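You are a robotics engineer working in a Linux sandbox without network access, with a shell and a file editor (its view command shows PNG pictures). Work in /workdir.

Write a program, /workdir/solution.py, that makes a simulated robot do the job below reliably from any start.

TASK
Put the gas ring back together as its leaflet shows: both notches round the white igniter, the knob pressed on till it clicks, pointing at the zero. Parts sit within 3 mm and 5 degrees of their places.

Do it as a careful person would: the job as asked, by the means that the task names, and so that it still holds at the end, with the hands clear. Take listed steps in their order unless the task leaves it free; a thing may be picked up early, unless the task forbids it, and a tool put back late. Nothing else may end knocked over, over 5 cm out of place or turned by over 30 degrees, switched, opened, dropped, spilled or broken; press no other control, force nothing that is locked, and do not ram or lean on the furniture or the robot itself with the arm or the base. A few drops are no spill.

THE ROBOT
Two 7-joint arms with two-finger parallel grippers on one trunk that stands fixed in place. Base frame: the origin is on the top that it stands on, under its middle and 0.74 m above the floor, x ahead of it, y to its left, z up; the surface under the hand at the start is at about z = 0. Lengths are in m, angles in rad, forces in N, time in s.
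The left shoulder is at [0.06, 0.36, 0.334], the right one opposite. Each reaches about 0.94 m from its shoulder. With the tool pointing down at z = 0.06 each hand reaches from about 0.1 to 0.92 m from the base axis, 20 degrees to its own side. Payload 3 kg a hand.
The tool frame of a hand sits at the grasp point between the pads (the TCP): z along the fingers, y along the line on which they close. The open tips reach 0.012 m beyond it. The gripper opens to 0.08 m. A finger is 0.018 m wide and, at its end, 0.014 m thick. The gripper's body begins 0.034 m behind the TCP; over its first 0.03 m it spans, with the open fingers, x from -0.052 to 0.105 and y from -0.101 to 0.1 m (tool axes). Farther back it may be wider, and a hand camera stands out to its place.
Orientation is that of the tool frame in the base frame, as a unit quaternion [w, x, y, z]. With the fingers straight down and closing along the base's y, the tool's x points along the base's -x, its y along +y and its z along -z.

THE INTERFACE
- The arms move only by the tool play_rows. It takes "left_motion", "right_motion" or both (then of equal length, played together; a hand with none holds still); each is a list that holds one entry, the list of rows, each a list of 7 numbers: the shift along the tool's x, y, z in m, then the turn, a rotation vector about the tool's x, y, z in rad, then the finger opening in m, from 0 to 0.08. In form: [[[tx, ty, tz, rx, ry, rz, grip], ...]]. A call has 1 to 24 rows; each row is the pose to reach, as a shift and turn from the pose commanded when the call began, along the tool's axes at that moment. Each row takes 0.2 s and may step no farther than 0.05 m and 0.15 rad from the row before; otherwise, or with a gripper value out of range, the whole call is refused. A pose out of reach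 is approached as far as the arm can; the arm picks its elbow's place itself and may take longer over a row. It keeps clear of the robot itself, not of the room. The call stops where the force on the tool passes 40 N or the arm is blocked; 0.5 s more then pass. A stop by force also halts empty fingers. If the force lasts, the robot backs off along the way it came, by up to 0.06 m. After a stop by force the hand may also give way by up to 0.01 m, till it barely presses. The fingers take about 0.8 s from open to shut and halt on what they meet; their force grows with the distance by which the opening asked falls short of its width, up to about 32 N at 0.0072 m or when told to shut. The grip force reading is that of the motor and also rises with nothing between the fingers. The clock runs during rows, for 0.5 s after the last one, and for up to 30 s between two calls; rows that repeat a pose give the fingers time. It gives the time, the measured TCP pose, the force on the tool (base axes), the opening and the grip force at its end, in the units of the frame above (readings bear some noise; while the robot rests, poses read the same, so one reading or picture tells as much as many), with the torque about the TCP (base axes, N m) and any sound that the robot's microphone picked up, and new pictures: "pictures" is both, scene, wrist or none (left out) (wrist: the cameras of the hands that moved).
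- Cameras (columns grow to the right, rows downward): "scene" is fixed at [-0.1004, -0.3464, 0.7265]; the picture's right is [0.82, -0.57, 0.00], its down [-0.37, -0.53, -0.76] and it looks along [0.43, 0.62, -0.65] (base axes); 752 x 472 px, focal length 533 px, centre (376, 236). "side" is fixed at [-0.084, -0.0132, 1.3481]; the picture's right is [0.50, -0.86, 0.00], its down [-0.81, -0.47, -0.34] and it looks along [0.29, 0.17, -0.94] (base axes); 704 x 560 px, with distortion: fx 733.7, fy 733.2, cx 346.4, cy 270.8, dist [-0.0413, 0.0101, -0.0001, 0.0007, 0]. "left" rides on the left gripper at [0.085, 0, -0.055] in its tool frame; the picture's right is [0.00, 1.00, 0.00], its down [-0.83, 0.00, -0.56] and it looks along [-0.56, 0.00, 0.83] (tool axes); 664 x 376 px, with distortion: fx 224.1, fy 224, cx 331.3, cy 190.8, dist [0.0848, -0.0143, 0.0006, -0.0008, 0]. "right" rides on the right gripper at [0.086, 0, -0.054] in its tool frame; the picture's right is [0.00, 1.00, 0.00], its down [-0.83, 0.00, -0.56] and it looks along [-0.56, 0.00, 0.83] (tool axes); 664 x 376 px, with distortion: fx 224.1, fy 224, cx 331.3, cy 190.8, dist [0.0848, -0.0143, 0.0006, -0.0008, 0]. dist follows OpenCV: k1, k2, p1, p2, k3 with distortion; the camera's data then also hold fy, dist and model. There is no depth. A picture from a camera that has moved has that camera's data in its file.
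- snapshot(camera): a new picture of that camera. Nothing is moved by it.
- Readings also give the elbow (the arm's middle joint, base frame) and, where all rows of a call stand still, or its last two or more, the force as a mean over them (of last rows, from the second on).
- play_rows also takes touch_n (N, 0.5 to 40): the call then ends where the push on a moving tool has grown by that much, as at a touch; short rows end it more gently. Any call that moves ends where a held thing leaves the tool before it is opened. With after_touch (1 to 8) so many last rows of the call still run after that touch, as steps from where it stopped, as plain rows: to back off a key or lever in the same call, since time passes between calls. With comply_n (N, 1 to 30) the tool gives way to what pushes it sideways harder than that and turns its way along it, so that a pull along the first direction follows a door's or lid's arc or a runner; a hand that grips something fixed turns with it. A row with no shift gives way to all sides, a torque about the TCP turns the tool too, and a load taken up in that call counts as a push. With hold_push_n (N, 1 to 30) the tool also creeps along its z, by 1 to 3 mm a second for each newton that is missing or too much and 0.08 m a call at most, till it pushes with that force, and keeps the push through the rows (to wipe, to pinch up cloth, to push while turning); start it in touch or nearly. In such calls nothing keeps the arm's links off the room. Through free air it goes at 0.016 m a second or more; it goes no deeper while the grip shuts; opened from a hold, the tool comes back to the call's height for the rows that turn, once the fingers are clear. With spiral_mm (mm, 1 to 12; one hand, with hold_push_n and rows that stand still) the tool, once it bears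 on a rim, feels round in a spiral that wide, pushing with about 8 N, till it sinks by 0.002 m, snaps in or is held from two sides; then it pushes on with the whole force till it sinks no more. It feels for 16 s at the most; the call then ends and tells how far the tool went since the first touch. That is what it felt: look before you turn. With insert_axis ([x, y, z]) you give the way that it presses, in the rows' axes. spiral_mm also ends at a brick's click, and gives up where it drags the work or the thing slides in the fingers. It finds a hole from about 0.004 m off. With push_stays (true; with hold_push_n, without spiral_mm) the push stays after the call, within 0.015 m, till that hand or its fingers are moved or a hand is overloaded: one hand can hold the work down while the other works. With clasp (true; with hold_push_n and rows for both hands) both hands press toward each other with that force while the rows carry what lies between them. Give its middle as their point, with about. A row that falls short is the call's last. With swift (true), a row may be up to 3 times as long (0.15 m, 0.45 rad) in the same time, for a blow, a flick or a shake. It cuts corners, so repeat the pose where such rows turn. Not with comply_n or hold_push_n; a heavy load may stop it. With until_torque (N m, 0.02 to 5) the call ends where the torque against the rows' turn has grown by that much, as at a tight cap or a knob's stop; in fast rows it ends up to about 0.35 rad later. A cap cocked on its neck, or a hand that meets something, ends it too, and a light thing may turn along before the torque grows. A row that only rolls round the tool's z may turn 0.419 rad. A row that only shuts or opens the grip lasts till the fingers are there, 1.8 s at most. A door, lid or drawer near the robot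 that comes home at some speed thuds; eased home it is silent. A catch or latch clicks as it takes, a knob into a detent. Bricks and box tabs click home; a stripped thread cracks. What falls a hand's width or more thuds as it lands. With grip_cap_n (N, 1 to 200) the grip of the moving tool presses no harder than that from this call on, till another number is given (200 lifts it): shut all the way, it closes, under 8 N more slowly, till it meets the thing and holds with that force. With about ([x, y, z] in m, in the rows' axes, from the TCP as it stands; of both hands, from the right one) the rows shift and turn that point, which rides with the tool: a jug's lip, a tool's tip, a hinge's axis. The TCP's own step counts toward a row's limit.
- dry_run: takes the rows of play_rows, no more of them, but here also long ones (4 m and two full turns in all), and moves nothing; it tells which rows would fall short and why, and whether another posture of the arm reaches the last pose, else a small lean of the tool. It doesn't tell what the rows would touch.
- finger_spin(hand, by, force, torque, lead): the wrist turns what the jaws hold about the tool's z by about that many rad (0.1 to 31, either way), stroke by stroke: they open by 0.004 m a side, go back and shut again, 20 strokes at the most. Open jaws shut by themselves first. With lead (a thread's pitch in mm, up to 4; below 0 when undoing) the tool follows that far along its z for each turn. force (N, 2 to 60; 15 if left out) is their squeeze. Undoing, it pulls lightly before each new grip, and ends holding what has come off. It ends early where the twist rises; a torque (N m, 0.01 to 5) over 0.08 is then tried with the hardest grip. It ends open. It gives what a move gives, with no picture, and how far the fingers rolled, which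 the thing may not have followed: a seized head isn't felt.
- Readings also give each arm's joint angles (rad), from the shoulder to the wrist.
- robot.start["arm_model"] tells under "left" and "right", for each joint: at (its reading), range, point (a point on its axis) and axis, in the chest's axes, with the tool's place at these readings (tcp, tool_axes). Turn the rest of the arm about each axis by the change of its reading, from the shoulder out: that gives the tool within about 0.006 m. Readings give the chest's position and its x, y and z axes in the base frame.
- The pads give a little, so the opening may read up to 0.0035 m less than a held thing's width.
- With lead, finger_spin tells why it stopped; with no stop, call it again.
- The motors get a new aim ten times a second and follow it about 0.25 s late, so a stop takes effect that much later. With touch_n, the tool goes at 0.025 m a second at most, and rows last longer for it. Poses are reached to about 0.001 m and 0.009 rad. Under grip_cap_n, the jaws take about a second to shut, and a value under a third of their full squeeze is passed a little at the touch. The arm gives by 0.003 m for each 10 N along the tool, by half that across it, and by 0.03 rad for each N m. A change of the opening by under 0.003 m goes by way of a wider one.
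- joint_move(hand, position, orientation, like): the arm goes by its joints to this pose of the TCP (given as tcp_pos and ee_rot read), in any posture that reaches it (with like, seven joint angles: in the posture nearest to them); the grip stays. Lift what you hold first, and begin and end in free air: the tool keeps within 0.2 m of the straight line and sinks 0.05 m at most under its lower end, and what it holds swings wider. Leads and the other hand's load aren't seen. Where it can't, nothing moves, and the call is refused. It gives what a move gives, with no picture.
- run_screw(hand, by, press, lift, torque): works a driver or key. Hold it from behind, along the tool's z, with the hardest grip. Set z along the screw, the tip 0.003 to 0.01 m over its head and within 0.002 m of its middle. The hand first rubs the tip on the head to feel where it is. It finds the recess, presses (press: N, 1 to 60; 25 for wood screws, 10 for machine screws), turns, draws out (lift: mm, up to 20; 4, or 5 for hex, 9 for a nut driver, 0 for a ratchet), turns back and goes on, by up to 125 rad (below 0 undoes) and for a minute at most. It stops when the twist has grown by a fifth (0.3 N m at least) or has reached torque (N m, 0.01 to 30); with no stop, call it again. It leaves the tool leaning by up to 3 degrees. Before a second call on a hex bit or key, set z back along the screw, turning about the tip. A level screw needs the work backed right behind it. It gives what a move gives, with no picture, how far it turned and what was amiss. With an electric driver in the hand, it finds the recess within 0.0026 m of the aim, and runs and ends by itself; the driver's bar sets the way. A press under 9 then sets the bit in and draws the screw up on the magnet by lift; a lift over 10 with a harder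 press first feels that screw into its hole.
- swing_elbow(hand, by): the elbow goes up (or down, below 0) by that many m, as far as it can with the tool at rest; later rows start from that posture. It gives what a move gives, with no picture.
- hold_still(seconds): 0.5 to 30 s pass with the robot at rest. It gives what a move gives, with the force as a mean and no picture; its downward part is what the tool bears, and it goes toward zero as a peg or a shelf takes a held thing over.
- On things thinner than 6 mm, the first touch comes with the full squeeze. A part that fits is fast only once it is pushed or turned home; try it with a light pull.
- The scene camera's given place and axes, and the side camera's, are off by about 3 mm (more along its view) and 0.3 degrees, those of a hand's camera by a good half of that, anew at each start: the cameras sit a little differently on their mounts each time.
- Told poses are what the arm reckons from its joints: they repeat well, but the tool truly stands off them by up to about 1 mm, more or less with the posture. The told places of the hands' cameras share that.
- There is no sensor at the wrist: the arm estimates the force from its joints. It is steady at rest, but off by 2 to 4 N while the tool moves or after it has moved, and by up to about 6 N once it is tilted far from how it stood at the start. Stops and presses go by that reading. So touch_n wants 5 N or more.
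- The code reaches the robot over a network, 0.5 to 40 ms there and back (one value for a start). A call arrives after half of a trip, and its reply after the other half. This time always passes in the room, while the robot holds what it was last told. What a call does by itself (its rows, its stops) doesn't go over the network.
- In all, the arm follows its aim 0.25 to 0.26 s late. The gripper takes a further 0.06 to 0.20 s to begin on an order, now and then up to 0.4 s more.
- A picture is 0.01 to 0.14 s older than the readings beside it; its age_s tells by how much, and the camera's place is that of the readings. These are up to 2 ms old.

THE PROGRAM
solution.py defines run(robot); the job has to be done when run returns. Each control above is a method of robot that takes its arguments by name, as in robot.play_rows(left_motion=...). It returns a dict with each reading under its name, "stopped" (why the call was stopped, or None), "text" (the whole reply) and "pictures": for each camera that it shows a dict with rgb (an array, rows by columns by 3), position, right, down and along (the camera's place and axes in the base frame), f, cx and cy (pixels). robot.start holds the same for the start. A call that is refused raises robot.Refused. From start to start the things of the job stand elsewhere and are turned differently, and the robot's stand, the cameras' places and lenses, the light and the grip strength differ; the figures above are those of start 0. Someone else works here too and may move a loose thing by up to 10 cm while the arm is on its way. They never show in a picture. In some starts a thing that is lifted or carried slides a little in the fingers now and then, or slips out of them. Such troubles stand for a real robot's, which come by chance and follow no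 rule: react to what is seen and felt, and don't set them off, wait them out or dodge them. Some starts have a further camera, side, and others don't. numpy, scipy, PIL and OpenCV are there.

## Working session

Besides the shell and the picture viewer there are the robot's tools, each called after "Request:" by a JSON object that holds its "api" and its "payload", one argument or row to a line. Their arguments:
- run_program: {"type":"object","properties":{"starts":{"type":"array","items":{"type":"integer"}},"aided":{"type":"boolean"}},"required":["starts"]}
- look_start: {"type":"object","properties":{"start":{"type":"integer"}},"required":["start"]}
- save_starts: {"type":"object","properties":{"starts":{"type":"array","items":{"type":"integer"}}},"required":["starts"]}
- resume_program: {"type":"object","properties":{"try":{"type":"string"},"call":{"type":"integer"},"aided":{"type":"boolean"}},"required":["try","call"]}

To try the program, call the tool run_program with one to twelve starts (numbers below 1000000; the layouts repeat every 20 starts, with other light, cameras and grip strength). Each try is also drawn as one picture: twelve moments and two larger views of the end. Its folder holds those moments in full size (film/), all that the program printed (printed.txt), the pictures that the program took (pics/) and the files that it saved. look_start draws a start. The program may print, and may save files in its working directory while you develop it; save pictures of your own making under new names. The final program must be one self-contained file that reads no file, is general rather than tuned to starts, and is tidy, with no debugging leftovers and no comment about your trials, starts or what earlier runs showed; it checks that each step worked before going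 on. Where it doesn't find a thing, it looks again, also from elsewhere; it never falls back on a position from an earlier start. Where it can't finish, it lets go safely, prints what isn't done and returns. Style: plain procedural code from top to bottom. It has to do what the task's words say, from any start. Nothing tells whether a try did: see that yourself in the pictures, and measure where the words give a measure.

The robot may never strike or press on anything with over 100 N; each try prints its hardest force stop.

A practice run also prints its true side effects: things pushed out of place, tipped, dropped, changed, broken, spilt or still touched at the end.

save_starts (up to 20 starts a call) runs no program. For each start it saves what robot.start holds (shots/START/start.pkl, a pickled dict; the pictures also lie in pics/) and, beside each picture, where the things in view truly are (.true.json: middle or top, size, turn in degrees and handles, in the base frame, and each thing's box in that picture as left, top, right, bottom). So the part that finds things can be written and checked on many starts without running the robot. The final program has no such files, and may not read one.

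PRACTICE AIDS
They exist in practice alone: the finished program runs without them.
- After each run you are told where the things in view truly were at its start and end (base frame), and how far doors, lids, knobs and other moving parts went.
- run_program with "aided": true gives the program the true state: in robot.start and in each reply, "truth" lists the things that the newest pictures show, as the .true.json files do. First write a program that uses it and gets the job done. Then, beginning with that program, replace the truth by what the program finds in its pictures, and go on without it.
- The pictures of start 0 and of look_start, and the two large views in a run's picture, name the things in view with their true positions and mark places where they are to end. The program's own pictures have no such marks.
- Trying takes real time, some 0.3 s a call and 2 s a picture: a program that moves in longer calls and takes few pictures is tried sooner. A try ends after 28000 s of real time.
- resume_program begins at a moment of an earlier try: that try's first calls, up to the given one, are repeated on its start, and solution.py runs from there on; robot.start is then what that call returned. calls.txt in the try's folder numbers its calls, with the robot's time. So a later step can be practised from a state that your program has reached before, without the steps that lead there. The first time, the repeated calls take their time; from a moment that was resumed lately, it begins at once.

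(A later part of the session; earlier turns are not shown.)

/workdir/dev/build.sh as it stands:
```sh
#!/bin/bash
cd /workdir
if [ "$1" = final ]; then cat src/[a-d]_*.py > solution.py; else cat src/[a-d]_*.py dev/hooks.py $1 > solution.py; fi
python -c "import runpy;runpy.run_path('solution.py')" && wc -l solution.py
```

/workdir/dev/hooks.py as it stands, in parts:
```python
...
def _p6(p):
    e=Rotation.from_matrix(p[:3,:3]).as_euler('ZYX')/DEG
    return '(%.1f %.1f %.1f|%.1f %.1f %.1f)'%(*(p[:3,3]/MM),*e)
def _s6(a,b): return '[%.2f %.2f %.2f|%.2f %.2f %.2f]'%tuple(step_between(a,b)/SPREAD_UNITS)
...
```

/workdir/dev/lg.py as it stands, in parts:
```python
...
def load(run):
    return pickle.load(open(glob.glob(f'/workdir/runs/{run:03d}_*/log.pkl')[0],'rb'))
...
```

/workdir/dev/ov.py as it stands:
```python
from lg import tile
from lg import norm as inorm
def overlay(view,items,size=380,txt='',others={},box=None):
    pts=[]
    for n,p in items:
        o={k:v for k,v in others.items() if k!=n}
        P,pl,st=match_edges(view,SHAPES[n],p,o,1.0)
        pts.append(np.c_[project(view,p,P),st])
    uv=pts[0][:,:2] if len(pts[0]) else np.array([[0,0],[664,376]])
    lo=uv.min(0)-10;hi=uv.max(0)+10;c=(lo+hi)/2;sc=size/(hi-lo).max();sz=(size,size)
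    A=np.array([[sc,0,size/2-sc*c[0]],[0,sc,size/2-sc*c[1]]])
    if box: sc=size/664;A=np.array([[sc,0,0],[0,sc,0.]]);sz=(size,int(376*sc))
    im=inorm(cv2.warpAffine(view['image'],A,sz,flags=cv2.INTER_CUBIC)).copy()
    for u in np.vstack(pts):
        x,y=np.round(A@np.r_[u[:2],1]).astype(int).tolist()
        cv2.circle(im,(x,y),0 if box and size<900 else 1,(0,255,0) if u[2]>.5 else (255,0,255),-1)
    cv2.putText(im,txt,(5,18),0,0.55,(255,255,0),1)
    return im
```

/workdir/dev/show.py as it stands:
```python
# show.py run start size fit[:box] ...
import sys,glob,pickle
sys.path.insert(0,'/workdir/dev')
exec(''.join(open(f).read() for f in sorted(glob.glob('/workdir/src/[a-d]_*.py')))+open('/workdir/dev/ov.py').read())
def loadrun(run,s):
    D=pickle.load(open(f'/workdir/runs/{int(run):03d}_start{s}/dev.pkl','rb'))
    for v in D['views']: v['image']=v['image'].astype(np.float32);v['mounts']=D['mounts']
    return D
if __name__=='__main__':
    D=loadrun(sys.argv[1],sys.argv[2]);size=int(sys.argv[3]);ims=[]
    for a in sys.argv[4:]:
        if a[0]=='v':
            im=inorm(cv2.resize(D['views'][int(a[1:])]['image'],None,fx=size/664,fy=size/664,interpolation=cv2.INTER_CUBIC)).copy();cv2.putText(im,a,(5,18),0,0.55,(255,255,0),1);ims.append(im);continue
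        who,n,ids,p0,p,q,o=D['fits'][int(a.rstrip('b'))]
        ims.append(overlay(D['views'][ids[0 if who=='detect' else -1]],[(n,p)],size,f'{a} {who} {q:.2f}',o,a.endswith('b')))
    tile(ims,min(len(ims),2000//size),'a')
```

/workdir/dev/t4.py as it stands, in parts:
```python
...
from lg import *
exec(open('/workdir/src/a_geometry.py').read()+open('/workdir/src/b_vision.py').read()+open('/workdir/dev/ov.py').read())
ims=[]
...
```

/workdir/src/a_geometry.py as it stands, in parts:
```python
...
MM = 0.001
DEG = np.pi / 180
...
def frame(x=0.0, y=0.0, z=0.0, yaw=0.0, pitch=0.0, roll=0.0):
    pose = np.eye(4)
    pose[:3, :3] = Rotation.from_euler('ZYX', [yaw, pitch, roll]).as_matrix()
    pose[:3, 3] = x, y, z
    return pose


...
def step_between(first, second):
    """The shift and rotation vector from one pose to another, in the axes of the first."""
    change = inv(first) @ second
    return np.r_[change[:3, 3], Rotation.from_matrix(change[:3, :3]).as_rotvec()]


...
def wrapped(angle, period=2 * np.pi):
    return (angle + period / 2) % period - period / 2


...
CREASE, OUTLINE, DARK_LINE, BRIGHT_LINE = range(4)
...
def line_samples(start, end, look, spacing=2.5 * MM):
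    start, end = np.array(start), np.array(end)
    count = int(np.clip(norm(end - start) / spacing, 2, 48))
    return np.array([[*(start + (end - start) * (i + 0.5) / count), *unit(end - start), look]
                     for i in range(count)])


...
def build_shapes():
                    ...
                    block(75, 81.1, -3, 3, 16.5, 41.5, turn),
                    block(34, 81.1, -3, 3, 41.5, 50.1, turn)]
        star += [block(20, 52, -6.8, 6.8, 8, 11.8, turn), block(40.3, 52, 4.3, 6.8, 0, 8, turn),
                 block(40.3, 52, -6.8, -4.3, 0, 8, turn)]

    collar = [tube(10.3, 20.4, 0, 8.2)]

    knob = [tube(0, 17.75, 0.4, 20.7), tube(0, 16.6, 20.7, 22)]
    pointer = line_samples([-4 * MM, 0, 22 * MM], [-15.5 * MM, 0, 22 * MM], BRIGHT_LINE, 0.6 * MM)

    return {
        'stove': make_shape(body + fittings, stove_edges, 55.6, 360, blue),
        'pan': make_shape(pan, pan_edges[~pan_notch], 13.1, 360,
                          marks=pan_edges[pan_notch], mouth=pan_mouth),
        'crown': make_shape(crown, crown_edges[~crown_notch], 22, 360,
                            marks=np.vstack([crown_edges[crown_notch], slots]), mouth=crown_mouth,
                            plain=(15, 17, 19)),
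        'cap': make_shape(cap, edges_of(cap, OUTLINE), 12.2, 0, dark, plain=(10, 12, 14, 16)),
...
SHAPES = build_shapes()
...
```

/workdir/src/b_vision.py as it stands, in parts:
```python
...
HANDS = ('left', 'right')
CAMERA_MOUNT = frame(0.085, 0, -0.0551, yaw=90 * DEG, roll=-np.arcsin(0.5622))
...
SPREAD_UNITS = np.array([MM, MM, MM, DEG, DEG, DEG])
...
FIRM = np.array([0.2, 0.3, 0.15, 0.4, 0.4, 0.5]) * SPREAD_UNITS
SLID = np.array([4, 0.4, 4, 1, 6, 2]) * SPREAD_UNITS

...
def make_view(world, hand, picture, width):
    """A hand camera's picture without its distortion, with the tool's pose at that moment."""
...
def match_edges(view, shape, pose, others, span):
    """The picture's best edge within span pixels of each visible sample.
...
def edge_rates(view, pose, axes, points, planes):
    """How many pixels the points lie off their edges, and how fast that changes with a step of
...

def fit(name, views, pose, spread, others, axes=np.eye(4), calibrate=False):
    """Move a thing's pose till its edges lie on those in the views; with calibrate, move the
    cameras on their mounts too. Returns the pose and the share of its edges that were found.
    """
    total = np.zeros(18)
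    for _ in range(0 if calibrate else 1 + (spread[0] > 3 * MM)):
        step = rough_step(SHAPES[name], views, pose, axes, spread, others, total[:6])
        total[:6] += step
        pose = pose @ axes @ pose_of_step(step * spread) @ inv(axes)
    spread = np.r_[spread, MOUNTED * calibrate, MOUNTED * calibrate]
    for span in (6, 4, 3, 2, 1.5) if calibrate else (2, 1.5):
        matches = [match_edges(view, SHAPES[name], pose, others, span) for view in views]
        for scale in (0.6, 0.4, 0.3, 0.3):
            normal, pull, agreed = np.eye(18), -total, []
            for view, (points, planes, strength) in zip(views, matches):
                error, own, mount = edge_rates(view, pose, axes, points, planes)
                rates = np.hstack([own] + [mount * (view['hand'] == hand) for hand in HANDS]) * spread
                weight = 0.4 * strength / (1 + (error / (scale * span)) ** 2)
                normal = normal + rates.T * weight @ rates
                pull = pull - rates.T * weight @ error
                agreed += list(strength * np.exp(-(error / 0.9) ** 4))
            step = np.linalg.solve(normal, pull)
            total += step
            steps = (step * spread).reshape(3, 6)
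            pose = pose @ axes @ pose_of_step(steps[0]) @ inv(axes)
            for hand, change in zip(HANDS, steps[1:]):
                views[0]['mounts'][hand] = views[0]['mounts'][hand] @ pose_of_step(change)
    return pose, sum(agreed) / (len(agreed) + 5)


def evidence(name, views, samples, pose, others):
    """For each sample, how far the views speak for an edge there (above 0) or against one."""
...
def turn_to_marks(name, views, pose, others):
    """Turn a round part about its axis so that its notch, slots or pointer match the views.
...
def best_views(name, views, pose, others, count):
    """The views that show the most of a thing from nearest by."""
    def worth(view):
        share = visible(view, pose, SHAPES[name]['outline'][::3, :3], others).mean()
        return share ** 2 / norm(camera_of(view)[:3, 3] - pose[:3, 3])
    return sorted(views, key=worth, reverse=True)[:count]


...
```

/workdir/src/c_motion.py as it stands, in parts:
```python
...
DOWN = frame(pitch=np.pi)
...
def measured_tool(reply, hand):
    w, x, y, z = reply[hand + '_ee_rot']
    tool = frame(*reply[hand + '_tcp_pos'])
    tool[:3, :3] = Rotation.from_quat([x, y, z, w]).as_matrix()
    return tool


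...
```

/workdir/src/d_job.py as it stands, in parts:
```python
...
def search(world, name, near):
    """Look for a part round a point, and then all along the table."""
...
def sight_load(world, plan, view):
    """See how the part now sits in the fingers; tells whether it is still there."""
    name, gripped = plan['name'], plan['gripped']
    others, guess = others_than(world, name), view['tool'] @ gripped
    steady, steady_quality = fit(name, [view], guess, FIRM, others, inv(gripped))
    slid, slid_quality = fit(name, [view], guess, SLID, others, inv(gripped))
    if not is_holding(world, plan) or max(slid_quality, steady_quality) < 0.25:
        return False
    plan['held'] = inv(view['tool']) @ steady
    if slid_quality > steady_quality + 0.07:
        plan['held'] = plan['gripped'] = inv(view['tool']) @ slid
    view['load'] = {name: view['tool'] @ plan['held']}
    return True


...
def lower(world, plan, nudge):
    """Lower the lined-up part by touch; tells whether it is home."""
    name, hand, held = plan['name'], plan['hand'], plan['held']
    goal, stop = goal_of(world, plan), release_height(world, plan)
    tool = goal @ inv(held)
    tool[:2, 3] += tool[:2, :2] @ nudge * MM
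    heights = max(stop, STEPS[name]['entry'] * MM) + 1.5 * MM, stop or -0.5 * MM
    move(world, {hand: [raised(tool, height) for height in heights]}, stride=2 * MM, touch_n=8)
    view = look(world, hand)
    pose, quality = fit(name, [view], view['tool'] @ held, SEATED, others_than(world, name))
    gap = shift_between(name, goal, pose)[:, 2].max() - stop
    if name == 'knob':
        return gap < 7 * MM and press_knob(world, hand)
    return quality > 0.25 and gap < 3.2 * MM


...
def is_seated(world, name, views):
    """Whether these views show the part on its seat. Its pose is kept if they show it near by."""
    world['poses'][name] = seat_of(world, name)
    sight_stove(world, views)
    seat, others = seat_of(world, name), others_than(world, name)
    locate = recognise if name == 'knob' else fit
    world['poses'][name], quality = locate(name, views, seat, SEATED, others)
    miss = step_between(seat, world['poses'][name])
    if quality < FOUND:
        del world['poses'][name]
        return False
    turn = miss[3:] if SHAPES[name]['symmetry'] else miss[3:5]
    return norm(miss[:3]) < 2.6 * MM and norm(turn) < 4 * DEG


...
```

View /workdir/v/a.png

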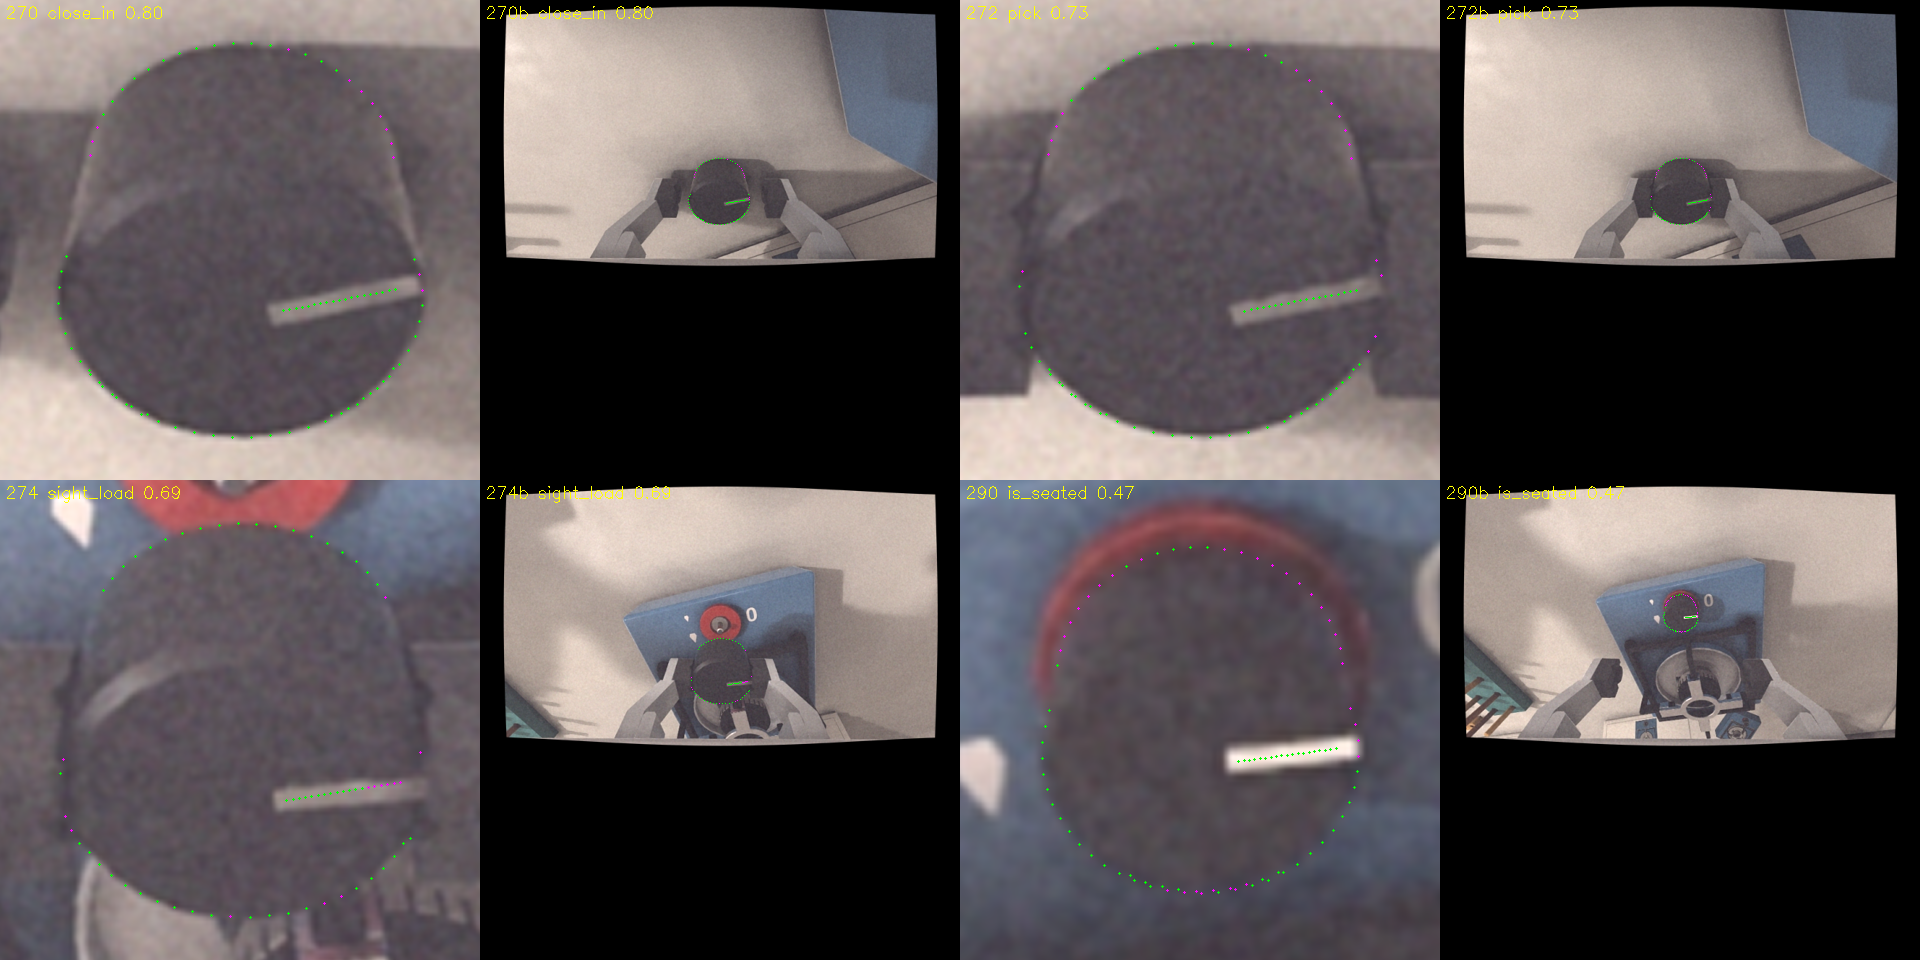

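```bash
cd /workdir && sed -i "s/v\['mounts'\]=D\['mounts'\]$/v['mounts']=D['mounts'];v.setdefault('load',{});v.setdefault('grain',np.median(abs(np.diff(v['image'],axis=1))))/" dev/show.py && cat > dev/k1.py <<'E'
import sys;sys.path.insert(0,'/workdir/dev')
from show import *
def aim(v,p):
    sh=dict(SHAPES['knob'],edges=line_samples([-4*MM,0,22*MM],[-16*MM,0,22*MM],BRIGHT_LINE,.5*MM))
    for _ in range(2):
        P,pl,st=match_edges(v,sh,p,{},3)
        if st.sum()<5: return None
        e,own,_=edge_rates(v,p,np.eye(4),P,pl)
        A=own[:,[1,5]]*[MM,DEG]*st[:,None]
        x=np.linalg.lstsq(A,-e*st,rcond=None)[0]
        p=p@frame(yaw=x[1]*DEG)
    return np.arctan2(p[1,0],p[0,0])/DEG,x[0],own[:,2].mean()/own[:,1].mean(),np.std(A@x+e*st)
for d in sorted(glob.glob('/workdir/runs/0*/dev.pkl')):
    run,s=int(d.split('/')[-2][:3]),d.split('start')[1].split('/')[0]
    D=loadrun(run,s);seen=set()
    for k,f in enumerate(D['fits']):
        who,n,ids,p0,p,q,o=f
        if n=='knob' and who!='detect' and ids[-1] not in seen and q>.3:
            seen.add(ids[-1]);v=D['views'][ids[-1]];r=aim(v,p);t=v['truth'][0] if v.get('truth') else None
            if r and t: print(run,s,k,who,'q%.2f'%q,'fit %.1f dir %.1f  dy %.2f dz/dy %.2f res %.2f tilt %d'%(wrapped(np.arctan2(p[1,0],p[0,0])/DEG-t['yaw'],360),wrapped(r[0]-t['yaw'],360),*r[1:],t['tilt']))
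E
python dev/k1.py
```

```text
8 3 254 pick q0.83 fit 0.2 dir 0.2  dy 0.17 dz/dy 0.44 res 0.06 tilt 0
8 3 256 pick q0.88 fit -1.1 dir 0.1  dy 0.23 dz/dy 0.72 res 0.05 tilt 0
8 3 258 pick q0.86 fit -0.7 dir -0.4  dy 0.12 dz/dy 1.12 res 0.05 tilt 0
8 3 260 pick q0.78 fit -0.8 dir -0.1  dy 0.14 dz/dy 1.12 res 0.06 tilt 0
8 3 261 pose_in_hand q0.61 fit -0.4 dir 0.5  dy 0.25 dz/dy 1.12 res 0.11 tilt 0
8 3 264 pose_in_hand q0.55 fit -1.4 dir -0.3  dy 0.26 dz/dy 1.12 res 0.09 tilt 0
8 3 267 pose_in_hand q0.54 fit -1.1 dir -0.4  dy 0.21 dz/dy 1.13 res 0.12 tilt 1
8 3 270 pose_in_hand q0.52 fit -0.6 dir 0.1  dy 0.18 dz/dy 1.12 res 0.12 tilt 1
8 3 273 pose_in_hand q0.50 fit -0.6 dir 0.5  dy 0.24 dz/dy 1.12 res 0.12 tilt 1
8 3 277 pose_in_hand q0.49 fit -2.0 dir -0.3  dy 0.45 dz/dy 1.51 res 0.19 tilt 0
8 3 279 pose_in_hand q0.39 fit -0.2 dir -1.6  dy 0.46 dz/dy 1.69 res 0.13 tilt 0
8 3 282 pose_in_hand q0.33 fit -0.3 dir -2.2  dy 0.64 dz/dy 1.70 res 0.13 tilt 0
8 3 286 pose_in_hand q0.51 fit -0.8 dir -1.4  dy -0.12 dz/dy 1.57 res 0.09 tilt 7
8 3 288 pose_in_hand q0.57 fit -1.0 dir 1.4  dy 0.43 dz/dy 1.47 res 0.09 tilt 2
8 3 291 pose_in_hand q0.64 fit -1.5 dir 0.9  dy 0.39 dz/dy 1.47 res 0.08 tilt 1
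8 3 294 pose_in_hand q0.61 fit -1.5 dir 0.7  dy 0.37 dz/dy 1.47 res 0.10 tilt 2
8 3 297 pose_in_hand q0.57 fit -1.0 dir 1.0  dy 0.33 dz/dy 1.47 res 0.09 tilt 2
8 3 300 pose_in_hand q0.58 fit -1.0 dir 1.0  dy 0.39 dz/dy 1.47 res 0.07 tilt 2
8 3 303 pose_in_hand q0.58 fit -1.0 dir 1.1  dy 0.35 dz/dy 1.47 res 0.06 tilt 2
8 3 306 pose_in_hand q0.60 fit -1.0 dir 1.0  dy 0.36 dz/dy 1.47 res 0.09 tilt 2
8 3 310 pose_in_hand q0.42 fit -1.0 dir -3.1  dy -0.37 dz/dy 1.72 res 0.11 tilt 2
8 3 313 let_go q0.38 fit -1.7 dir 0.5  dy 0.87 dz/dy 0.88 res 0.07 tilt 0
9 13 224 pick q0.93 fit 0.1 dir -0.7  dy -0.22 dz/dy -0.48 res 0.04 tilt 0
9 13 226 pick q0.94 fit 0.8 dir -0.9  dy -0.30 dz/dy -0.82 res 0.07 tilt 0
9 13 228 pick q0.87 fit 0.6 dir -1.1  dy -0.38 dz/dy -1.40 res 0.06 tilt 0
9 13 230 pick q0.84 fit 0.7 dir -1.0  dy -0.33 dz/dy -1.38 res 0.05 tilt 0
9 13 231 pose_in_hand q0.87 fit 1.5 dir 0.2  dy -0.26 dz/dy -1.39 res 0.18 tilt 0
9 13 234 pose_in_hand q0.83 fit 1.5 dir -0.9  dy -0.53 dz/dy -1.38 res 0.11 tilt 0
9 13 237 pose_in_hand q0.82 fit 1.0 dir -0.9  dy -0.39 dz/dy -1.39 res 0.13 tilt 0
9 13 240 pose_in_hand q0.84 fit 0.9 dir -1.1  dy -0.34 dz/dy -1.39 res 0.15 tilt 0
9 13 243 pose_in_hand q0.83 fit 1.4 dir 0.3  dy -0.21 dz/dy -1.40 res 0.13 tilt 0
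9 13 247 let_go q0.70 fit 1.0 dir -0.7  dy -0.14 dz/dy -0.52 res 0.07 tilt 0
9 14 208 pick q0.83 fit -0.0 dir 0.1  dy 0.09 dz/dy 0.38 res 0.05 tilt 0
9 14 210 pick q0.85 fit -0.9 dir -0.4  dy 0.15 dz/dy 0.65 res 0.06 tilt 0
9 14 212 pick q0.78 fit -1.2 dir -0.3  dy 0.20 dz/dy 0.99 res 0.09 tilt 0
9 14 214 pick q0.75 fit -1.4 dir -0.6  dy 0.19 dz/dy 0.99 res 0.09 tilt 0
9 14 215 pose_in_hand q0.67 fit -1.2 dir -0.5  dy 0.15 dz/dy 0.99 res 0.09 tilt 0
9 14 218 pose_in_hand q0.72 fit -1.7 dir -1.3  dy 0.11 dz/dy 0.99 res 0.10 tilt 0
9 14 221 pose_in_hand q0.67 fit -1.2 dir -0.5  dy 0.16 dz/dy 0.99 res 0.08 tilt 0
9 14 224 pose_in_hand q0.67 fit -1.7 dir -0.9  dy 0.17 dz/dy 1.00 res 0.08 tilt 0
9 14 227 pose_in_hand q0.61 fit -1.8 dir -0.8  dy 0.19 dz/dy 1.00 res 0.07 tilt 0
9 14 230 pose_in_hand q0.60 fit -1.2 dir -0.3  dy 0.19 dz/dy 1.00 res 0.09 tilt 0
9 14 233 pose_in_hand q0.58 fit -1.8 dir -0.9  dy 0.17 dz/dy 1.00 res 0.07 tilt 0
9 14 236 pose_in_hand q0.59 fit -1.8 dir -0.9  dy 0.18 dz/dy 1.00 res 0.07 tilt 0
9 14 239 pose_in_hand q0.62 fit -1.9 dir -1.0  dy 0.18 dz/dy 1.00 res 0.07 tilt 0
9 14 242 pose_in_hand q0.59 fit -1.2 dir -0.4  dy 0.15 dz/dy 1.00 res 0.08 tilt 1
9 14 245 pose_in_hand q0.57 fit -1.9 dir -1.3  dy 0.13 dz/dy 1.00 res 0.07 tilt 0
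9 14 249 let_go q0.65 fit -1.4 dir 0.2  dy 0.21 dz/dy 0.45 res 0.03 tilt 0
11 0 266 close_in q0.81 fit -0.9 dir -0.6  dy 0.12 dz/dy 0.42 res 0.07 tilt 0
11 0 268 close_in q0.86 fit -1.8 dir -0.2  dy 0.35 dz/dy 0.67 res 0.07 tilt 0
11 0 270 close_in q0.80 fit -2.6 dir -0.5  dy 0.45 dz/dy 1.02 res 0.11 tilt 0
11 0 272 pick q0.73 fit -2.1 dir -0.8  dy 0.29 dz/dy 1.03 res 0.17 tilt 0
11 0 273 sight_load q0.53 fit 6.9 dir -1.2  dy 0.12 dz/dy 1.06 res 0.16 tilt 1
11 0 276 sight_load q0.63 fit 6.5 dir 0.3  dy -0.77 dz/dy 1.20 res 0.12 tilt 4
11 0 279 sight_load q0.54 fit 6.0 dir -0.3  dy -0.77 dz/dy 1.20 res 0.12 tilt 4
11 0 282 sight_load q0.61 fit 5.7 dir 0.4  dy -0.77 dz/dy 1.21 res 0.10 tilt 4
11 0 285 sight_load q0.54 fit 5.7 dir -0.3  dy -0.90 dz/dy 1.21 res 0.11 tilt 4
11 0 288 lower q0.32 fit 4.5 dir -0.6  dy -0.66 dz/dy 1.22 res 0.12 tilt 2
11 0 290 is_seated q0.47 fit 2.4 dir 0.5  dy -0.39 dz/dy 0.54 res 0.04 tilt 0
11 11 180 close_in q0.85 fit 0.4 dir 0.1  dy -0.15 dz/dy -0.48 res 0.06 tilt 0
11 11 182 close_in q0.89 fit 1.7 dir -0.1  dy -0.36 dz/dy -0.87 res 0.06 tilt 0
11 11 184 close_in q0.81 fit 2.7 dir -0.3  dy -0.61 dz/dy -1.51 res 0.19 tilt 0
11 11 186 pick q0.74 fit 2.6 dir -0.2  dy -0.54 dz/dy -1.51 res 0.17 tilt 0
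11 11 187 sight_load q0.61 fit -7.1 dir -1.2  dy -0.54 dz/dy -1.38 res 0.19 tilt 0
11 11 189 close_in q0.74 fit -4.3 dir -0.5  dy 0.28 dz/dy 0.23 res 0.06 tilt 0
11 11 191 close_in q0.79 fit -1.2 dir -0.5  dy 0.12 dz/dy 0.32 res 0.05 tilt 0
11 11 193 close_in q0.81 fit -1.7 dir -0.5  dy 0.24 dz/dy 0.45 res 0.09 tilt 0
11 11 195 pick q0.74 fit -2.1 dir -1.4  dy 0.17 dz/dy 0.45 res 0.08 tilt 0
11 11 196 sight_load q0.37 fit 2.4 dir 0.1  dy -0.58 dz/dy 0.42 res 0.07 tilt 2
11 11 199 sight_load q0.67 fit 0.7 dir -1.3  dy -0.26 dz/dy 0.49 res 0.04 tilt 2
11 11 202 sight_load q0.61 fit 1.2 dir -0.8  dy -0.24 dz/dy 0.49 res 0.03 tilt 2
11 11 205 sight_load q0.72 fit 0.2 dir -1.6  dy -0.25 dz/dy 0.50 res 0.04 tilt 2
11 11 208 sight_load q0.68 fit 0.1 dir -1.6  dy -0.25 dz/dy 0.50 res 0.04 tilt 2
11 11 211 lower q0.66 fit 0.1 dir -0.9  dy -0.16 dz/dy 0.51 res 0.04 tilt 2
11 11 212 sight_load q0.67 fit 0.2 dir -1.5  dy -0.24 dz/dy 0.50 res 0.04 tilt 2
11 11 215 sight_load q0.70 fit 0.2 dir -1.7  dy -0.28 dz/dy 0.50 res 0.06 tilt 2
11 11 218 lower q0.67 fit 0.2 dir -1.5  dy -0.35 dz/dy 0.50 res 0.04 tilt 2
11 11 220 is_seated q0.71 fit -0.4 dir -0.4  dy -0.04 dz/dy 0.26 res 0.03 tilt 0
11 2 186 close_in q0.90 fit -0.8 dir -0.3  dy 0.16 dz/dy 0.47 res 0.03 tilt 0
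11 2 188 close_in q0.88 fit -2.0 dir -0.9  dy 0.28 dz/dy 0.84 res 0.07 tilt 0
11 2 190 close_in q0.86 fit -2.5 dir -1.2  dy 0.31 dz/dy 1.45 res 0.07 tilt 0
11 2 192 pick q0.76 fit -3.1 dir -1.7  dy 0.32 dz/dy 1.44 res 0.03 tilt 0
11 2 194 close_in q0.69 fit 0.2 dir -0.7  dy -0.18 dz/dy -0.01 res 0.04 tilt 0
11 2 196 close_in q0.71 fit -0.0 dir -0.5  dy -0.10 dz/dy -0.02 res 0.07 tilt 0
11 2 198 close_in q0.43 fit -0.5 dir -0.5  dy 0.01 dz/dy -0.03 res 0.08 tilt 0
11 2 200 pick q0.39 fit -0.6 dir -0.5  dy 0.03 dz/dy -0.03 res 0.08 tilt 0
11 5 172 close_in q0.80 fit 0.2 dir -0.4  dy -0.09 dz/dy 0.02 res 0.03 tilt 0
11 5 174 close_in q0.52 fit 0.4 dir -0.9  dy -0.25 dz/dy 0.01 res 0.07 tilt 0
11 5 176 close_in q0.53 fit 0.4 dir -0.5  dy -0.16 dz/dy 0.02 res 0.07 tilt 0
11 5 178 pick q0.45 fit -0.2 dir -0.6  dy -0.08 dz/dy 0.06 res 0.14 tilt 0
11 5 179 sight_load q0.67 fit -0.3 dir -0.4  dy 0.02 dz/dy 0.05 res 0.12 tilt 0
11 5 181 close_in q0.88 fit 1.5 dir 0.3  dy -0.35 dz/dy -0.67 res 0.04 tilt 0
11 5 183 close_in q0.93 fit 3.3 dir 1.9  dy -0.33 dz/dy -1.19 res 0.09 tilt 0
11 5 185 close_in q0.86 fit 4.6 dir -1.8  dy -1.25 dz/dy -2.14 res 0.10 tilt 0
11 5 187 pick q0.79 fit 4.7 dir 1.4  dy -0.69 dz/dy -2.12 res 0.10 tilt 0
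11 5 188 sight_load q0.87 fit 3.9 dir 0.8  dy -0.52 dz/dy -2.12 res 0.11 tilt 0
11 5 191 sight_load q0.87 fit 4.0 dir 0.9  dy -0.53 dz/dy -2.12 res 0.13 tilt 0
11 5 194 sight_load q0.87 fit 4.0 dir 1.2  dy -0.50 dz/dy -2.12 res 0.13 tilt 0
11 5 197 sight_load q0.85 fit 4.0 dir 0.5  dy -0.61 dz/dy -2.12 res 0.13 tilt 0
11 5 200 sight_load q0.87 fit 4.0 dir 1.0  dy -0.51 dz/dy -2.12 res 0.13 tilt 0
11 5 203 lower q0.70 fit 3.9 dir -1.6  dy -1.06 dz/dy -2.13 res 0.22 tilt 0
11 5 205 is_seated q0.73 fit 2.9 dir 0.1  dy -0.34 dz/dy -0.75 res 0.04 tilt 0
```

```bash
cd /workdir && python - <<'E'
import re
def sub(f,a,b):
    s=open(f).read();assert s.count(a)==1,(f,a,s.count(a));open(f,'w').write(s.replace(a,b))
A,B,D='src/a_geometry.py','src/b_vision.py','src/d_job.py'
sub(A,"""    pointer = line_samples([-4 * MM, 0, 22 * MM], [-15.5 * MM, 0, 22 * MM], BRIGHT_LINE, 0.6 * MM)
""","""    pointer = line_samples(*np.array([[-4, 0, 22.35], [-16, 0, 22.35]]) * MM, BRIGHT_LINE, 0.5 * MM)
""")
sub(B,"SLID = np.array([4, 0.4, 4, 1, 6, 2]) * SPREAD_UNITS","SLID = np.array([3.1, 0.4, 3.1, 1, 6, 5]) * SPREAD_UNITS")
sub(B,'''def fit(name, views, pose''','''def aim_pointer(views, pose, others):
    """Turn the knob by the direction of its pointer alone, which no error of place disturbs."""
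    shape = {**SHAPES['knob'], 'edges': SHAPES['knob']['marks']}
    for span in (4, 3, 2):
        firmness, pull = 0.002, 0.0
        for view in views:
            points, planes, strength = match_edges(view, shape, pose, others, span)
            error, own, _ = edge_rates(view, pose, np.eye(4), points, planes)
            shift, turn = strength * own[:, 1], strength * own[:, 5] * DEG
            turn -= shift * (shift @ turn) / (shift @ shift + 1e-9)
            firmness, pull = firmness + turn @ turn, pull - turn @ (strength * error)
        pose = pose @ frame(yaw=np.clip(pull / firmness, -5, 5) * DEG)
    return pose


def fit(name, views, pose''')
sub(B,'''    return pose, sum(agreed) / (len(agreed) + 5)
''','''    if name == 'knob':
        pose = aim_pointer(views, pose, others)
    return pose, sum(agreed) / (len(agreed) + 5)
''')
E
cat > dev/k2.py <<'E'
import sys;sys.path.insert(0,'/workdir/dev')
from show import *
from multiprocessing import Pool
def job(d):
    run,s=int(d.split('/')[-2][:3]),d.split('start')[1].split('/')[0]
    D=loadrun(run,s);seen=set();out=[]
    for k,f in enumerate(D['fits']):
        who,n,ids,p0,p,q,o=f
        if n in sys.argv[1:] and who in('sight_load','pose_in_hand') and ids[-1] not in seen and q>.3:
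            seen.add(ids[-1]);v=dict(D['views'][ids[-1]],load={});t=v['truth'][0] if v.get('truth') else None
            if not t: continue
            ax=inv(p0)@v['tool']
            a,qa=fit(n,[v],p0,FIRM,o,ax);b,qb=fit(n,[v],p0,SLID,o,ax);c,lead=turn_to_marks(n,[v],b,o)
            ye=lambda p:wrapped(np.arctan2(p[1,0],p[0,0])/DEG-t['yaw'],SHAPES[n]['symmetry']/DEG or 1e-3)
            te=lambda p:np.arccos(min(1,p[2,2]))/DEG-t['tilt']
            out.append((n,run,s,k,qa,qb,ye(a),ye(b),ye(c),lead,te(a),te(b)))
    return out
R=sum(Pool(2).map(job,sorted(glob.glob('/workdir/runs/0*/dev.pkl'))),[])
for n in sys.argv[1:]:
    X=np.array([r[4:] for r in R if r[0]==n]);print(n,len(X),'dq',np.percentile(X[:,1]-X[:,0],[10,50,90]).round(2),'|yaw| 50/90/max',*[np.percentile(abs(X[:,i]),[50,90,100]).round(1) for i in (2,3,4)],'lead',np.percentile(X[:,5],[0,10,50]).round(2),'tilt',*[np.percentile(abs(X[:,i]),[50,90,100]).round(1) for i in (6,7)])
    for r in [r for r in R if r[0]==n and max(abs(np.array(r[6:9]+r[10:])))>3][:12]: print('  ',*r[1:4],np.round(r[4:],2))
E
python dev/k2.py pan crown knob star
```

```text
pan 92 dq [0.   0.02 0.04] |yaw| 50/90/max [0.4 1.3 1.9] [0.4 0.7 1.3] [0.4 0.7 1.2] lead [0.53 2.72 4.97] tilt [0.3 0.6 5.6] [0.3 0.7 1. ]
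   11 2 28 [ 0.39  0.68  1.47  0.19  0.19  5.54 -5.24 -0.57]
   11 2 44 [ 0.37  0.65  0.53 -0.07 -0.07  5.56 -5.61 -0.1 ]
crown 56 dq [-0.01  0.    0.04] |yaw| 50/90/max [0.1 0.4 1.2] [0.1 0.4 0.6] [0.1 0.4 0.6] lead [1.25 2.12 3.28] tilt [ 0.2  0.6 10.8] [0.3 0.7 0.8]
   11 1 63 [  0.29   0.72  -1.16   0.02   0.02   3.06 -10.76  -0.43]
knob 52 dq [-0.    0.02  0.16] |yaw| 50/90/max [0.9 1.6 2.1] [0.9 1.6 5.1] [0.8 1.7 2.7] lead [14.57 15.25 17.87] tilt [0.4 3.7 7.2] [0.5 1.7 8.4]
   8 3 277 [ 0.3   0.56 -0.08  1.65 -0.34 17.65  0.82  5.56]
   8 3 279 [ 0.55  0.57 -1.52 -1.08 -1.08 17.24  7.22  8.4 ]
   8 3 282 [ 0.46  0.58 -2.07 -1.32 -1.32 16.28  6.16  8.22]
   8 3 286 [ 0.36  0.63  0.48 -2.74 -1.74 17.96 -4.47 -1.26]
   8 3 310 [ 0.35  0.52  1.64  5.09 -1.87 14.96 -0.2   4.03]
   11 0 276 [ 0.67  0.74  0.33 -0.31  2.69 15.03 -3.74 -1.74]
   11 0 279 [ 0.59  0.7  -0.8  -1.23  0.77 16.99 -3.62 -1.52]
   11 0 282 [ 0.61  0.7   0.61 -0.26  1.73 16.31 -3.65 -1.71]
   11 0 285 [ 0.53  0.66 -0.21 -1.18  0.82 17.06 -3.68 -1.18]
star 85 dq [-0.01  0.    0.03] |yaw| 50/90/max [0.2 0.6 0.7] [0.2 0.5 0.9] [0.2 0.5 0.9] lead [nan nan nan] tilt [0.2 0.5 1.2] [0.4 0.5 0.7]
numpy/lib/_function_base_impl.py:4671: RuntimeWarning: invalid value encountered in subtract
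  diff_b_a = subtract(b, a)
```

```bash
cd /workdir && cat > dev/sub.py <<'E'
A,B,C,D=['/workdir/src/'+n for n in('a_geometry.py','b_vision.py','c_motion.py','d_job.py')];H='/workdir/dev/hooks.py'
def sub(f,a,b):
    s=open(f).read();assert s.count(a)==1,(f,a,s.count(a));open(f,'w').write(s.replace(a,b))
def func(f,name,text):
    import re
    s=open(f).read();m=re.search(r'^def '+name+r'\(.*?(?=^\n\n\S|\Z)',s,re.S|re.M);assert m,name
    open(f,'w').write(s[:m.start()]+(text.strip('\n')+'\n' if text else '')+s[m.end()+(0 if text else 2):])
E
cat > /tmp/e.py <<'E'
exec(open('/workdir/dev/sub.py').read())
func(B,'recognise','''
def recognise(name, views, pose, spread, others, axes=np.eye(4)):
    """Fit a thing from a rough guess. Returns its pose and how well the views bear it out."""
    marks, plain = SHAPES[name]['marks'], SHAPES[name]['plain']
    views = best_views(name, views, pose, others, 3)
    pose, quality = fit(name, views, pose, spread, others, axes)
    if len(marks):
        pose, _ = turn_to_marks(name, views, pose, others)
        pose, quality = fit(name, views, pose, spread / 2, others, axes)
    if len(plain):
        quality -= 2 * max(0, 0.08 + evidence(name, views, plain, pose, others).mean())
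    return pose, quality
''')
sub(D,"slid, slid_quality = fit(name","slid, slid_quality = recognise(name")
sub(D,"    if slid_quality > steady_quality + 0.07:\n","""    turned = len(SHAPES[name]['marks']) and abs(step_between(steady, slid)[5]) > 4 * DEG
    if slid_quality > steady_quality + (0 if turned else 0.07):
""")
E
python /tmp/e.py; grep -E "star|support" runs/011_start0/log.txt | grep -v sight_load | sed -n '/DONE support/,$p' | cut -c1-170 | head -70; grep -E "LETGO support|is_seated support" runs/011_start0/log.txt
```

```text
  304 DONE support True
  315 PLAN star right call 205 pitch 0 r0.529 tw21 yaw122 -> r0.691 tw26 yaw135 cost 2.7 (362.9 260.8 99.5|89.8 0.0 0.0) w48
  324   f121 close_in star v76/1 q0.78 [0.79 -0.33 -0.01|-0.01 0.01 -0.08] (355.6 79.7 -0.0|77.3 0.0 -0.0) T([0.356, 0.08] y167.0 t0 z0.0)
  324   f122 close_in star v76/1 q0.78 [0.01 0.00 -0.03|-0.01 0.00 0.01] (355.6 79.8 -0.0|77.3 0.0 -0.0) T([0.356, 0.08] y167.0 t0 z0.0)
  328   f123 close_in star v77/1 q0.79 [-0.09 -0.33 0.36|-0.01 0.01 -0.07] (355.9 79.6 0.4|77.3 0.0 -0.0) T([0.356, 0.08] y167.0 t0 z0.0)
  328   f124 close_in star v77/2 q0.78 [0.04 0.11 0.27|-0.02 0.01 0.03] (355.8 79.7 0.3|77.3 0.0 -0.0) T([0.356, 0.08] y167.0 t0 z0.0)
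  331   f125 close_in star v78/1 q0.82 [-0.06 0.19 0.21|0.01 0.01 -0.07] (355.7 79.6 0.2|77.2 0.0 0.0) T([0.356, 0.08] y167.0 t0 z0.0)
  331   f126 close_in star v78/3 q0.79 [0.08 -0.01 0.18|0.02 0.01 0.04] (355.7 79.6 0.2|77.2 0.0 0.0) T([0.356, 0.08] y167.0 t0 z0.0)
  333   f127 pick star v79/1 q0.78 [1.01 -0.70 0.04|0.03 -0.01 -0.41] (356.7 80.5 0.2|76.8 0.0 0.0) T([0.356, 0.081] y167.0 t0 z0.0)
  333 PICK star [1.11 -0.29 0.23|0.36 0.24 -0.04] 0.0456 31.8
  337   f131 watch support v80/1 q0.66 [-0.80 0.22 -0.74|-0.10 0.05 -0.14]  
  337  watch star c218 (0.3 -1.8 47.4|0.3 0.0 0.1)  ERR -0.0 0.2 -0.3 y-180 t0
  340   f135 watch support v81/2 q0.68 [-0.80 0.25 -0.62|-0.12 0.08 -0.14]  
  340  watch star c220 (0.1 -1.7 28.0|-0.2 0.1 0.0)  ERR 0.2 0.2 -0.6 y180 t0
  341   f139 watch support v82/3 q0.66 [-0.81 0.24 -0.64|-0.14 0.05 -0.12]  
  341  watch star c222 (-0.7 -1.3 18.2|-0.2 0.1 -0.0)  ERR -0.0 -0.3 -0.4 y180 t0
  343   f143 watch support v83/4 q0.67 [-0.80 0.21 -0.65|-0.14 0.06 -0.12]  
  343  watch star c224 (0.1 -0.6 13.1|-0.2 0.1 -0.1)  ERR 0.2 -0.0 -0.6 y180 t0
  344   f147 watch support v84/4 q0.68 [-0.79 0.20 -0.65|-0.13 0.09 -0.14]  
  344  watch star c226 (0.3 -2.1 10.9|0.3 0.1 -0.0)  ERR -0.0 0.4 0.3 y-180 t0
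  345   f151 watch support v85/4 q0.69 [-0.79 0.17 -0.63|-0.13 0.10 -0.14]  
  345  watch star c228 (-0.0 -0.6 11.7|0.3 0.1 -0.0)  ERR 0.3 -0.1 0.0 y-180 t0
  347   f152 lower star v86/1 q0.76 [0.14 0.07 -0.12|0.06 0.23 0.13]  
  347 LOWER star False T([0.364, 0.261] y180.0 t0 z0.108)
  349   f156 watch support v87/4 q0.68 [-0.80 0.18 -0.64|-0.13 0.10 -0.13]  
  349  watch star c233 (0.2 -1.2 16.0|-0.2 0.0 0.1)  ERR 0.1 -0.5 -0.7 y180 t0
  351   f160 watch support v88/4 q0.68 [-0.80 0.20 -0.64|-0.12 0.09 -0.13]  
  351  watch star c235 (0.3 -1.5 11.0|-0.2 -0.4 -0.1)  ERR 0.0 -0.2 -0.6 y180 t0
  352   f164 watch support v89/4 q0.69 [-0.79 0.18 -0.61|-0.11 0.09 -0.13]  
  352  watch star c237 (0.3 -1.4 11.1|-0.2 -0.4 -0.1)  ERR 0.0 -0.3 -0.6 y180 t0
  354   f168 watch support v90/4 q0.69 [-0.80 0.17 -0.63|-0.12 0.09 -0.12]  
  354  watch star c239 (0.2 -1.4 11.5|-0.2 0.3 -0.3)  ERR 0.0 -0.3 -0.1 y180 t0
  355   f172 watch support v91/4 q0.69 [-0.78 0.15 -0.64|-0.12 0.10 -0.13]  
  355  watch star c241 (-0.3 -0.6 11.4|0.2 0.1 -0.1)  ERR -0.4 -0.1 -0.2 y-180 t0
  357   f173 lower star v92/1 q0.75 [0.02 0.11 -0.05|0.10 0.04 0.07]  
  357 LOWER star False T([0.364, 0.261] y-180.0 t0 z0.108)
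  359   f177 watch support v93/4 q0.68 [-0.76 0.16 -0.62|-0.10 0.09 -0.14]  
  359  watch star c246 (0.0 -0.3 15.5|0.1 0.8 0.8) SLIDE [-0.22 -0.11 0.73|-1.13 -0.09 0.08] ERR -0.7 -0.3 -0.1 y-180 t1
  361   f181 watch support v94/4 q0.67 [-0.77 0.20 -0.66|-0.12 0.10 -0.12]  
  361  watch star c248 (0.1 -0.9 11.4|-0.2 -0.2 0.1)  ERR -0.7 0.3 -0.3 y180 t0
  363   f182 lower star v95/1 q0.76 [0.00 0.05 -0.04|0.18 0.11 0.28]  
  363 LOWER star False T([0.365, 0.26] y180.0 t0 z0.108)
  365   f186 watch support v96/4 q0.65 [-0.82 0.26 -0.62|-0.13 0.05 -0.10]  
  365  watch star c253 (-0.5 -0.9 15.5|-0.3 -0.2 0.1)  ERR -0.2 0.3 -0.1 y180 t0
  366   f190 watch support v97/4 q0.66 [-0.81 0.23 -0.62|-0.12 0.06 -0.13]  
  366  watch star c255 (-0.4 -1.4 11.0|0.3 0.1 -0.3)  ERR -0.3 -0.2 -0.6 y-180 t0
  368   f194 watch support v98/4 q0.69 [-0.79 0.20 -0.63|-0.11 0.10 -0.13]  
  368  watch star c257 (-0.1 -1.9 11.3|-0.2 0.2 -0.3)  ERR -0.6 0.1 -0.4 y180 t0
  369   f198 watch support v99/4 q0.68 [-0.80 0.19 -0.64|-0.12 0.08 -0.12]  
  369  watch star c259 (0.1 -1.5 11.1|-0.2 -0.1 0.1)  ERR 0.1 -0.1 -0.6 y180 t0
  370   f202 watch support v100/4 q0.67 [-0.79 0.21 -0.65|-0.12 0.10 -0.13]  
  370  watch star c261 (0.2 -1.6 11.2|-0.2 -0.1 0.1)  ERR 0.1 -0.0 -0.5 y180 t0
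  373   f203 lower star v101/1 q0.74 [-0.04 -0.09 -0.08|-1.03 1.70 -0.06]  
  373 LOWER star False T([0.363, 0.261] y-180.0 t3 z0.104)
  375   f207 watch support v102/4 q0.67 [-0.79 0.22 -0.63|-0.12 0.09 -0.14]  
  375  watch star c266 (-1.0 -1.9 16.2|-0.2 2.0 -1.3) SLIDE [-0.27 -0.14 -0.07|-0.84 2.29 -0.13] ERR -0.9 0.1 -0.4 y180 t2
  377   f211 watch support v103/4 q0.68 [-0.77 0.21 -0.64|-0.12 0.11 -0.14]  
  377  watch star c268 (-0.1 -1.9 11.1|-0.1 0.0 -0.0)  ERR -0.6 0.2 -0.5 y180 t0
  378   f215 watch support v104/4 q0.67 [-0.77 0.22 -0.65|-0.12 0.09 -0.15]  
  378  watch star c270 (0.3 -0.9 10.8|-0.1 0.0 -0.0)  ERR -0.0 0.3 -0.8 y180 t0
  381   f216 lower star v105/1 q0.75 [0.08 0.14 -0.09|0.08 0.10 0.13]  
  381 LOWER star True T([0.363, 0.26] y180.0 t0 z0.1)
  385   f218 is_seated star v107/2 q0.75 [0.82 0.56 -0.33|-0.08 -0.08 0.06]  
  385 LETGO star True (0.8 0.6 -0.3|0.1 -0.1 -0.1)
  385 DONE star True
  304   f120 is_seated support v75/2 q0.74 [-0.63 0.23 -0.77|-0.09 -0.05 -0.13]  
  304 LETGO support True (-0.6 0.2 -0.8|-0.1 -0.1 -0.1)
```

```bash
cd /workdir && cat > /tmp/t.py <<'E'
import sys;sys.path.insert(0,'/workdir/dev')
from show import *
for s in range(6):
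    st=pickle.load(open(f'/workdir/shots/{s}/start.pkl','rb'))
    for h in HANDS:
        p=st['pictures'][h];v=make_view({'mounts':{}},h,p,.08)
        print(s,h,(step_between(measured_tool(st,h),v['tool'])/SPREAD_UNITS).round(2),[k for k in p])
E
python /tmp/t.py; sed -n 215,232p runs/011_start0/calls.txt | cut -c1-250; ls runs/011_start0 runs/011_start0/pics | head -20
```

```text
0 left [-0.35  0.15 -0.08 -0.02 -0.05  0.16] ['position', 'right', 'down', 'along', 'f', 'cx', 'cy', 'fy', 'dist', 'model', 'age_s', 'rgb']
0 right [-0.03  0.41  0.27  0.   -0.05  0.13] ['position', 'right', 'down', 'along', 'f', 'cx', 'cy', 'fy', 'dist', 'model', 'age_s', 'rgb']
1 left [ 0.69 -0.47 -0.02 -0.   -0.01  0.05] ['position', 'right', 'down', 'along', 'f', 'cx', 'cy', 'fy', 'dist', 'model', 'age_s', 'rgb']
1 right [ 0.82 -0.46  0.04 -0.02  0.03  0.05] ['position', 'right', 'down', 'along', 'f', 'cx', 'cy', 'fy', 'dist', 'model', 'age_s', 'rgb']
2 left [ 0.43  0.16 -0.4  -0.03 -0.07 -0.09] ['position', 'right', 'down', 'along', 'f', 'cx', 'cy', 'fy', 'dist', 'model', 'age_s', 'rgb']
2 right [ 0.62 -0.2  -0.33 -0.02 -0.08 -0.12] ['position', 'right', 'down', 'along', 'f', 'cx', 'cy', 'fy', 'dist', 'model', 'age_s', 'rgb']
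3 left [ 0.64 -0.11 -0.29 -0.1   0.05 -0.02] ['position', 'right', 'down', 'along', 'f', 'cx', 'cy', 'fy', 'dist', 'model', 'age_s', 'rgb']
3 right [ 0.89 -0.59  0.19 -0.08 -0.01  0.05] ['position', 'right', 'down', 'along', 'f', 'cx', 'cy', 'fy', 'dist', 'model', 'age_s', 'rgb']
4 left [ 0.23  0.36 -0.3   0.09 -0.07 -0.03] ['position', 'right', 'down', 'along', 'f', 'cx', 'cy', 'fy', 'dist', 'model', 'age_s', 'rgb']
4 right [ 0.08  0.71  0.06  0.15 -0.02 -0.04] ['position', 'right', 'down', 'along', 'f', 'cx', 'cy', 'fy', 'dist', 'model', 'age_s', 'rgb']
5 left [-0.47 -0.37 -0.16  0.02  0.06 -0.04] ['position', 'right', 'down', 'along', 'f', 'cx', 'cy', 'fy', 'dist', 'model', 'age_s', 'rgb']
5 right [-1.23 -0.46 -0.05 -0.01 -0.03 -0.02] ['position', 'right', 'down', 'along', 'f', 'cx', 'cy', 'fy', 'dist', 'model', 'age_s', 'rgb']
215 332.7 s snapshot
216 334.3 s play_rows
217 337.4 s play_rows
218 337.5 s snapshot
219 339.5 s play_rows
220 339.5 s snapshot
221 341.1 s play_rows
222 341.2 s snapshot
223 342.7 s play_rows
224 342.7 s snapshot
225 344.1 s play_rows
226 344.1 s snapshot
227 345.4 s play_rows
228 345.5 s snapshot
229 347.4 s play_rows
230 347.4 s snapshot
231 348.4 s play_rows
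232 349.4 s play_rows
runs/011_start0:
calls.txt
dev.pkl
film
film.png
log.txt
pics
printed.txt
solution.py

runs/011_start0/pics:
000_left.json
000_left.png
000_right.json
000_right.png
000_scene.json
000_scene.png
000_side.json
000_side.png
003_left.json
```

```bash
cd /workdir && cat > dev/e7.py <<'E'

def run(robot):
    w={'robot':robot,'reply':robot.start,'mounts':dict.fromkeys(HANDS,CAMERA_MOUNT)}
    h='right';cmd=make_view(w,h,robot.start['pictures'][h],.08)['tool'];out=[]
    def go(goal,n,**o):
        nonlocal cmd
        st=step_between(cmd,goal);rows=[[*map(float,st*(i+1)/n),.08] for i in range(n)]
        r=robot.play_rows(right_motion=[rows+rows[-1:]],**o);cmd=goal
        v=make_view(w,h,robot.snapshot(camera=h)['pictures'][h],.08)['tool']
        out.append(_p6(goal@DOWN)+' cam '+_s6(cmd,v)+' read-cam '+_s6(v,measured_tool(r,h))+str(r['stopped']))
    go(frame(.45,.1,.3,70*DEG)@DOWN,16)
    G=lambda dx,dy,z:frame(.363+dx*MM,.26+dy*MM,.15+z*MM,135*DEG)@DOWN
    go(G(0,0,47),16)
    for a in [(0,0,28),(0,0,18),(0,0,13),(0,0,11),(0,0,11),(1,0,11),(2,0,11),(1,0,11),(0,0,11),(0,1,11),(0,2,11),(0,1,11),(0,0,11),(0,0,8),(0,0,4),(0,0,0),(0,0,8),(0,0,16),(0,0,11)]:
        go(G(*a),3,touch_n=8)
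    open('o.txt','w').write('\n'.join(out))
E
dev/build.sh dev/e7.py
```

```text
1525 solution.py
```

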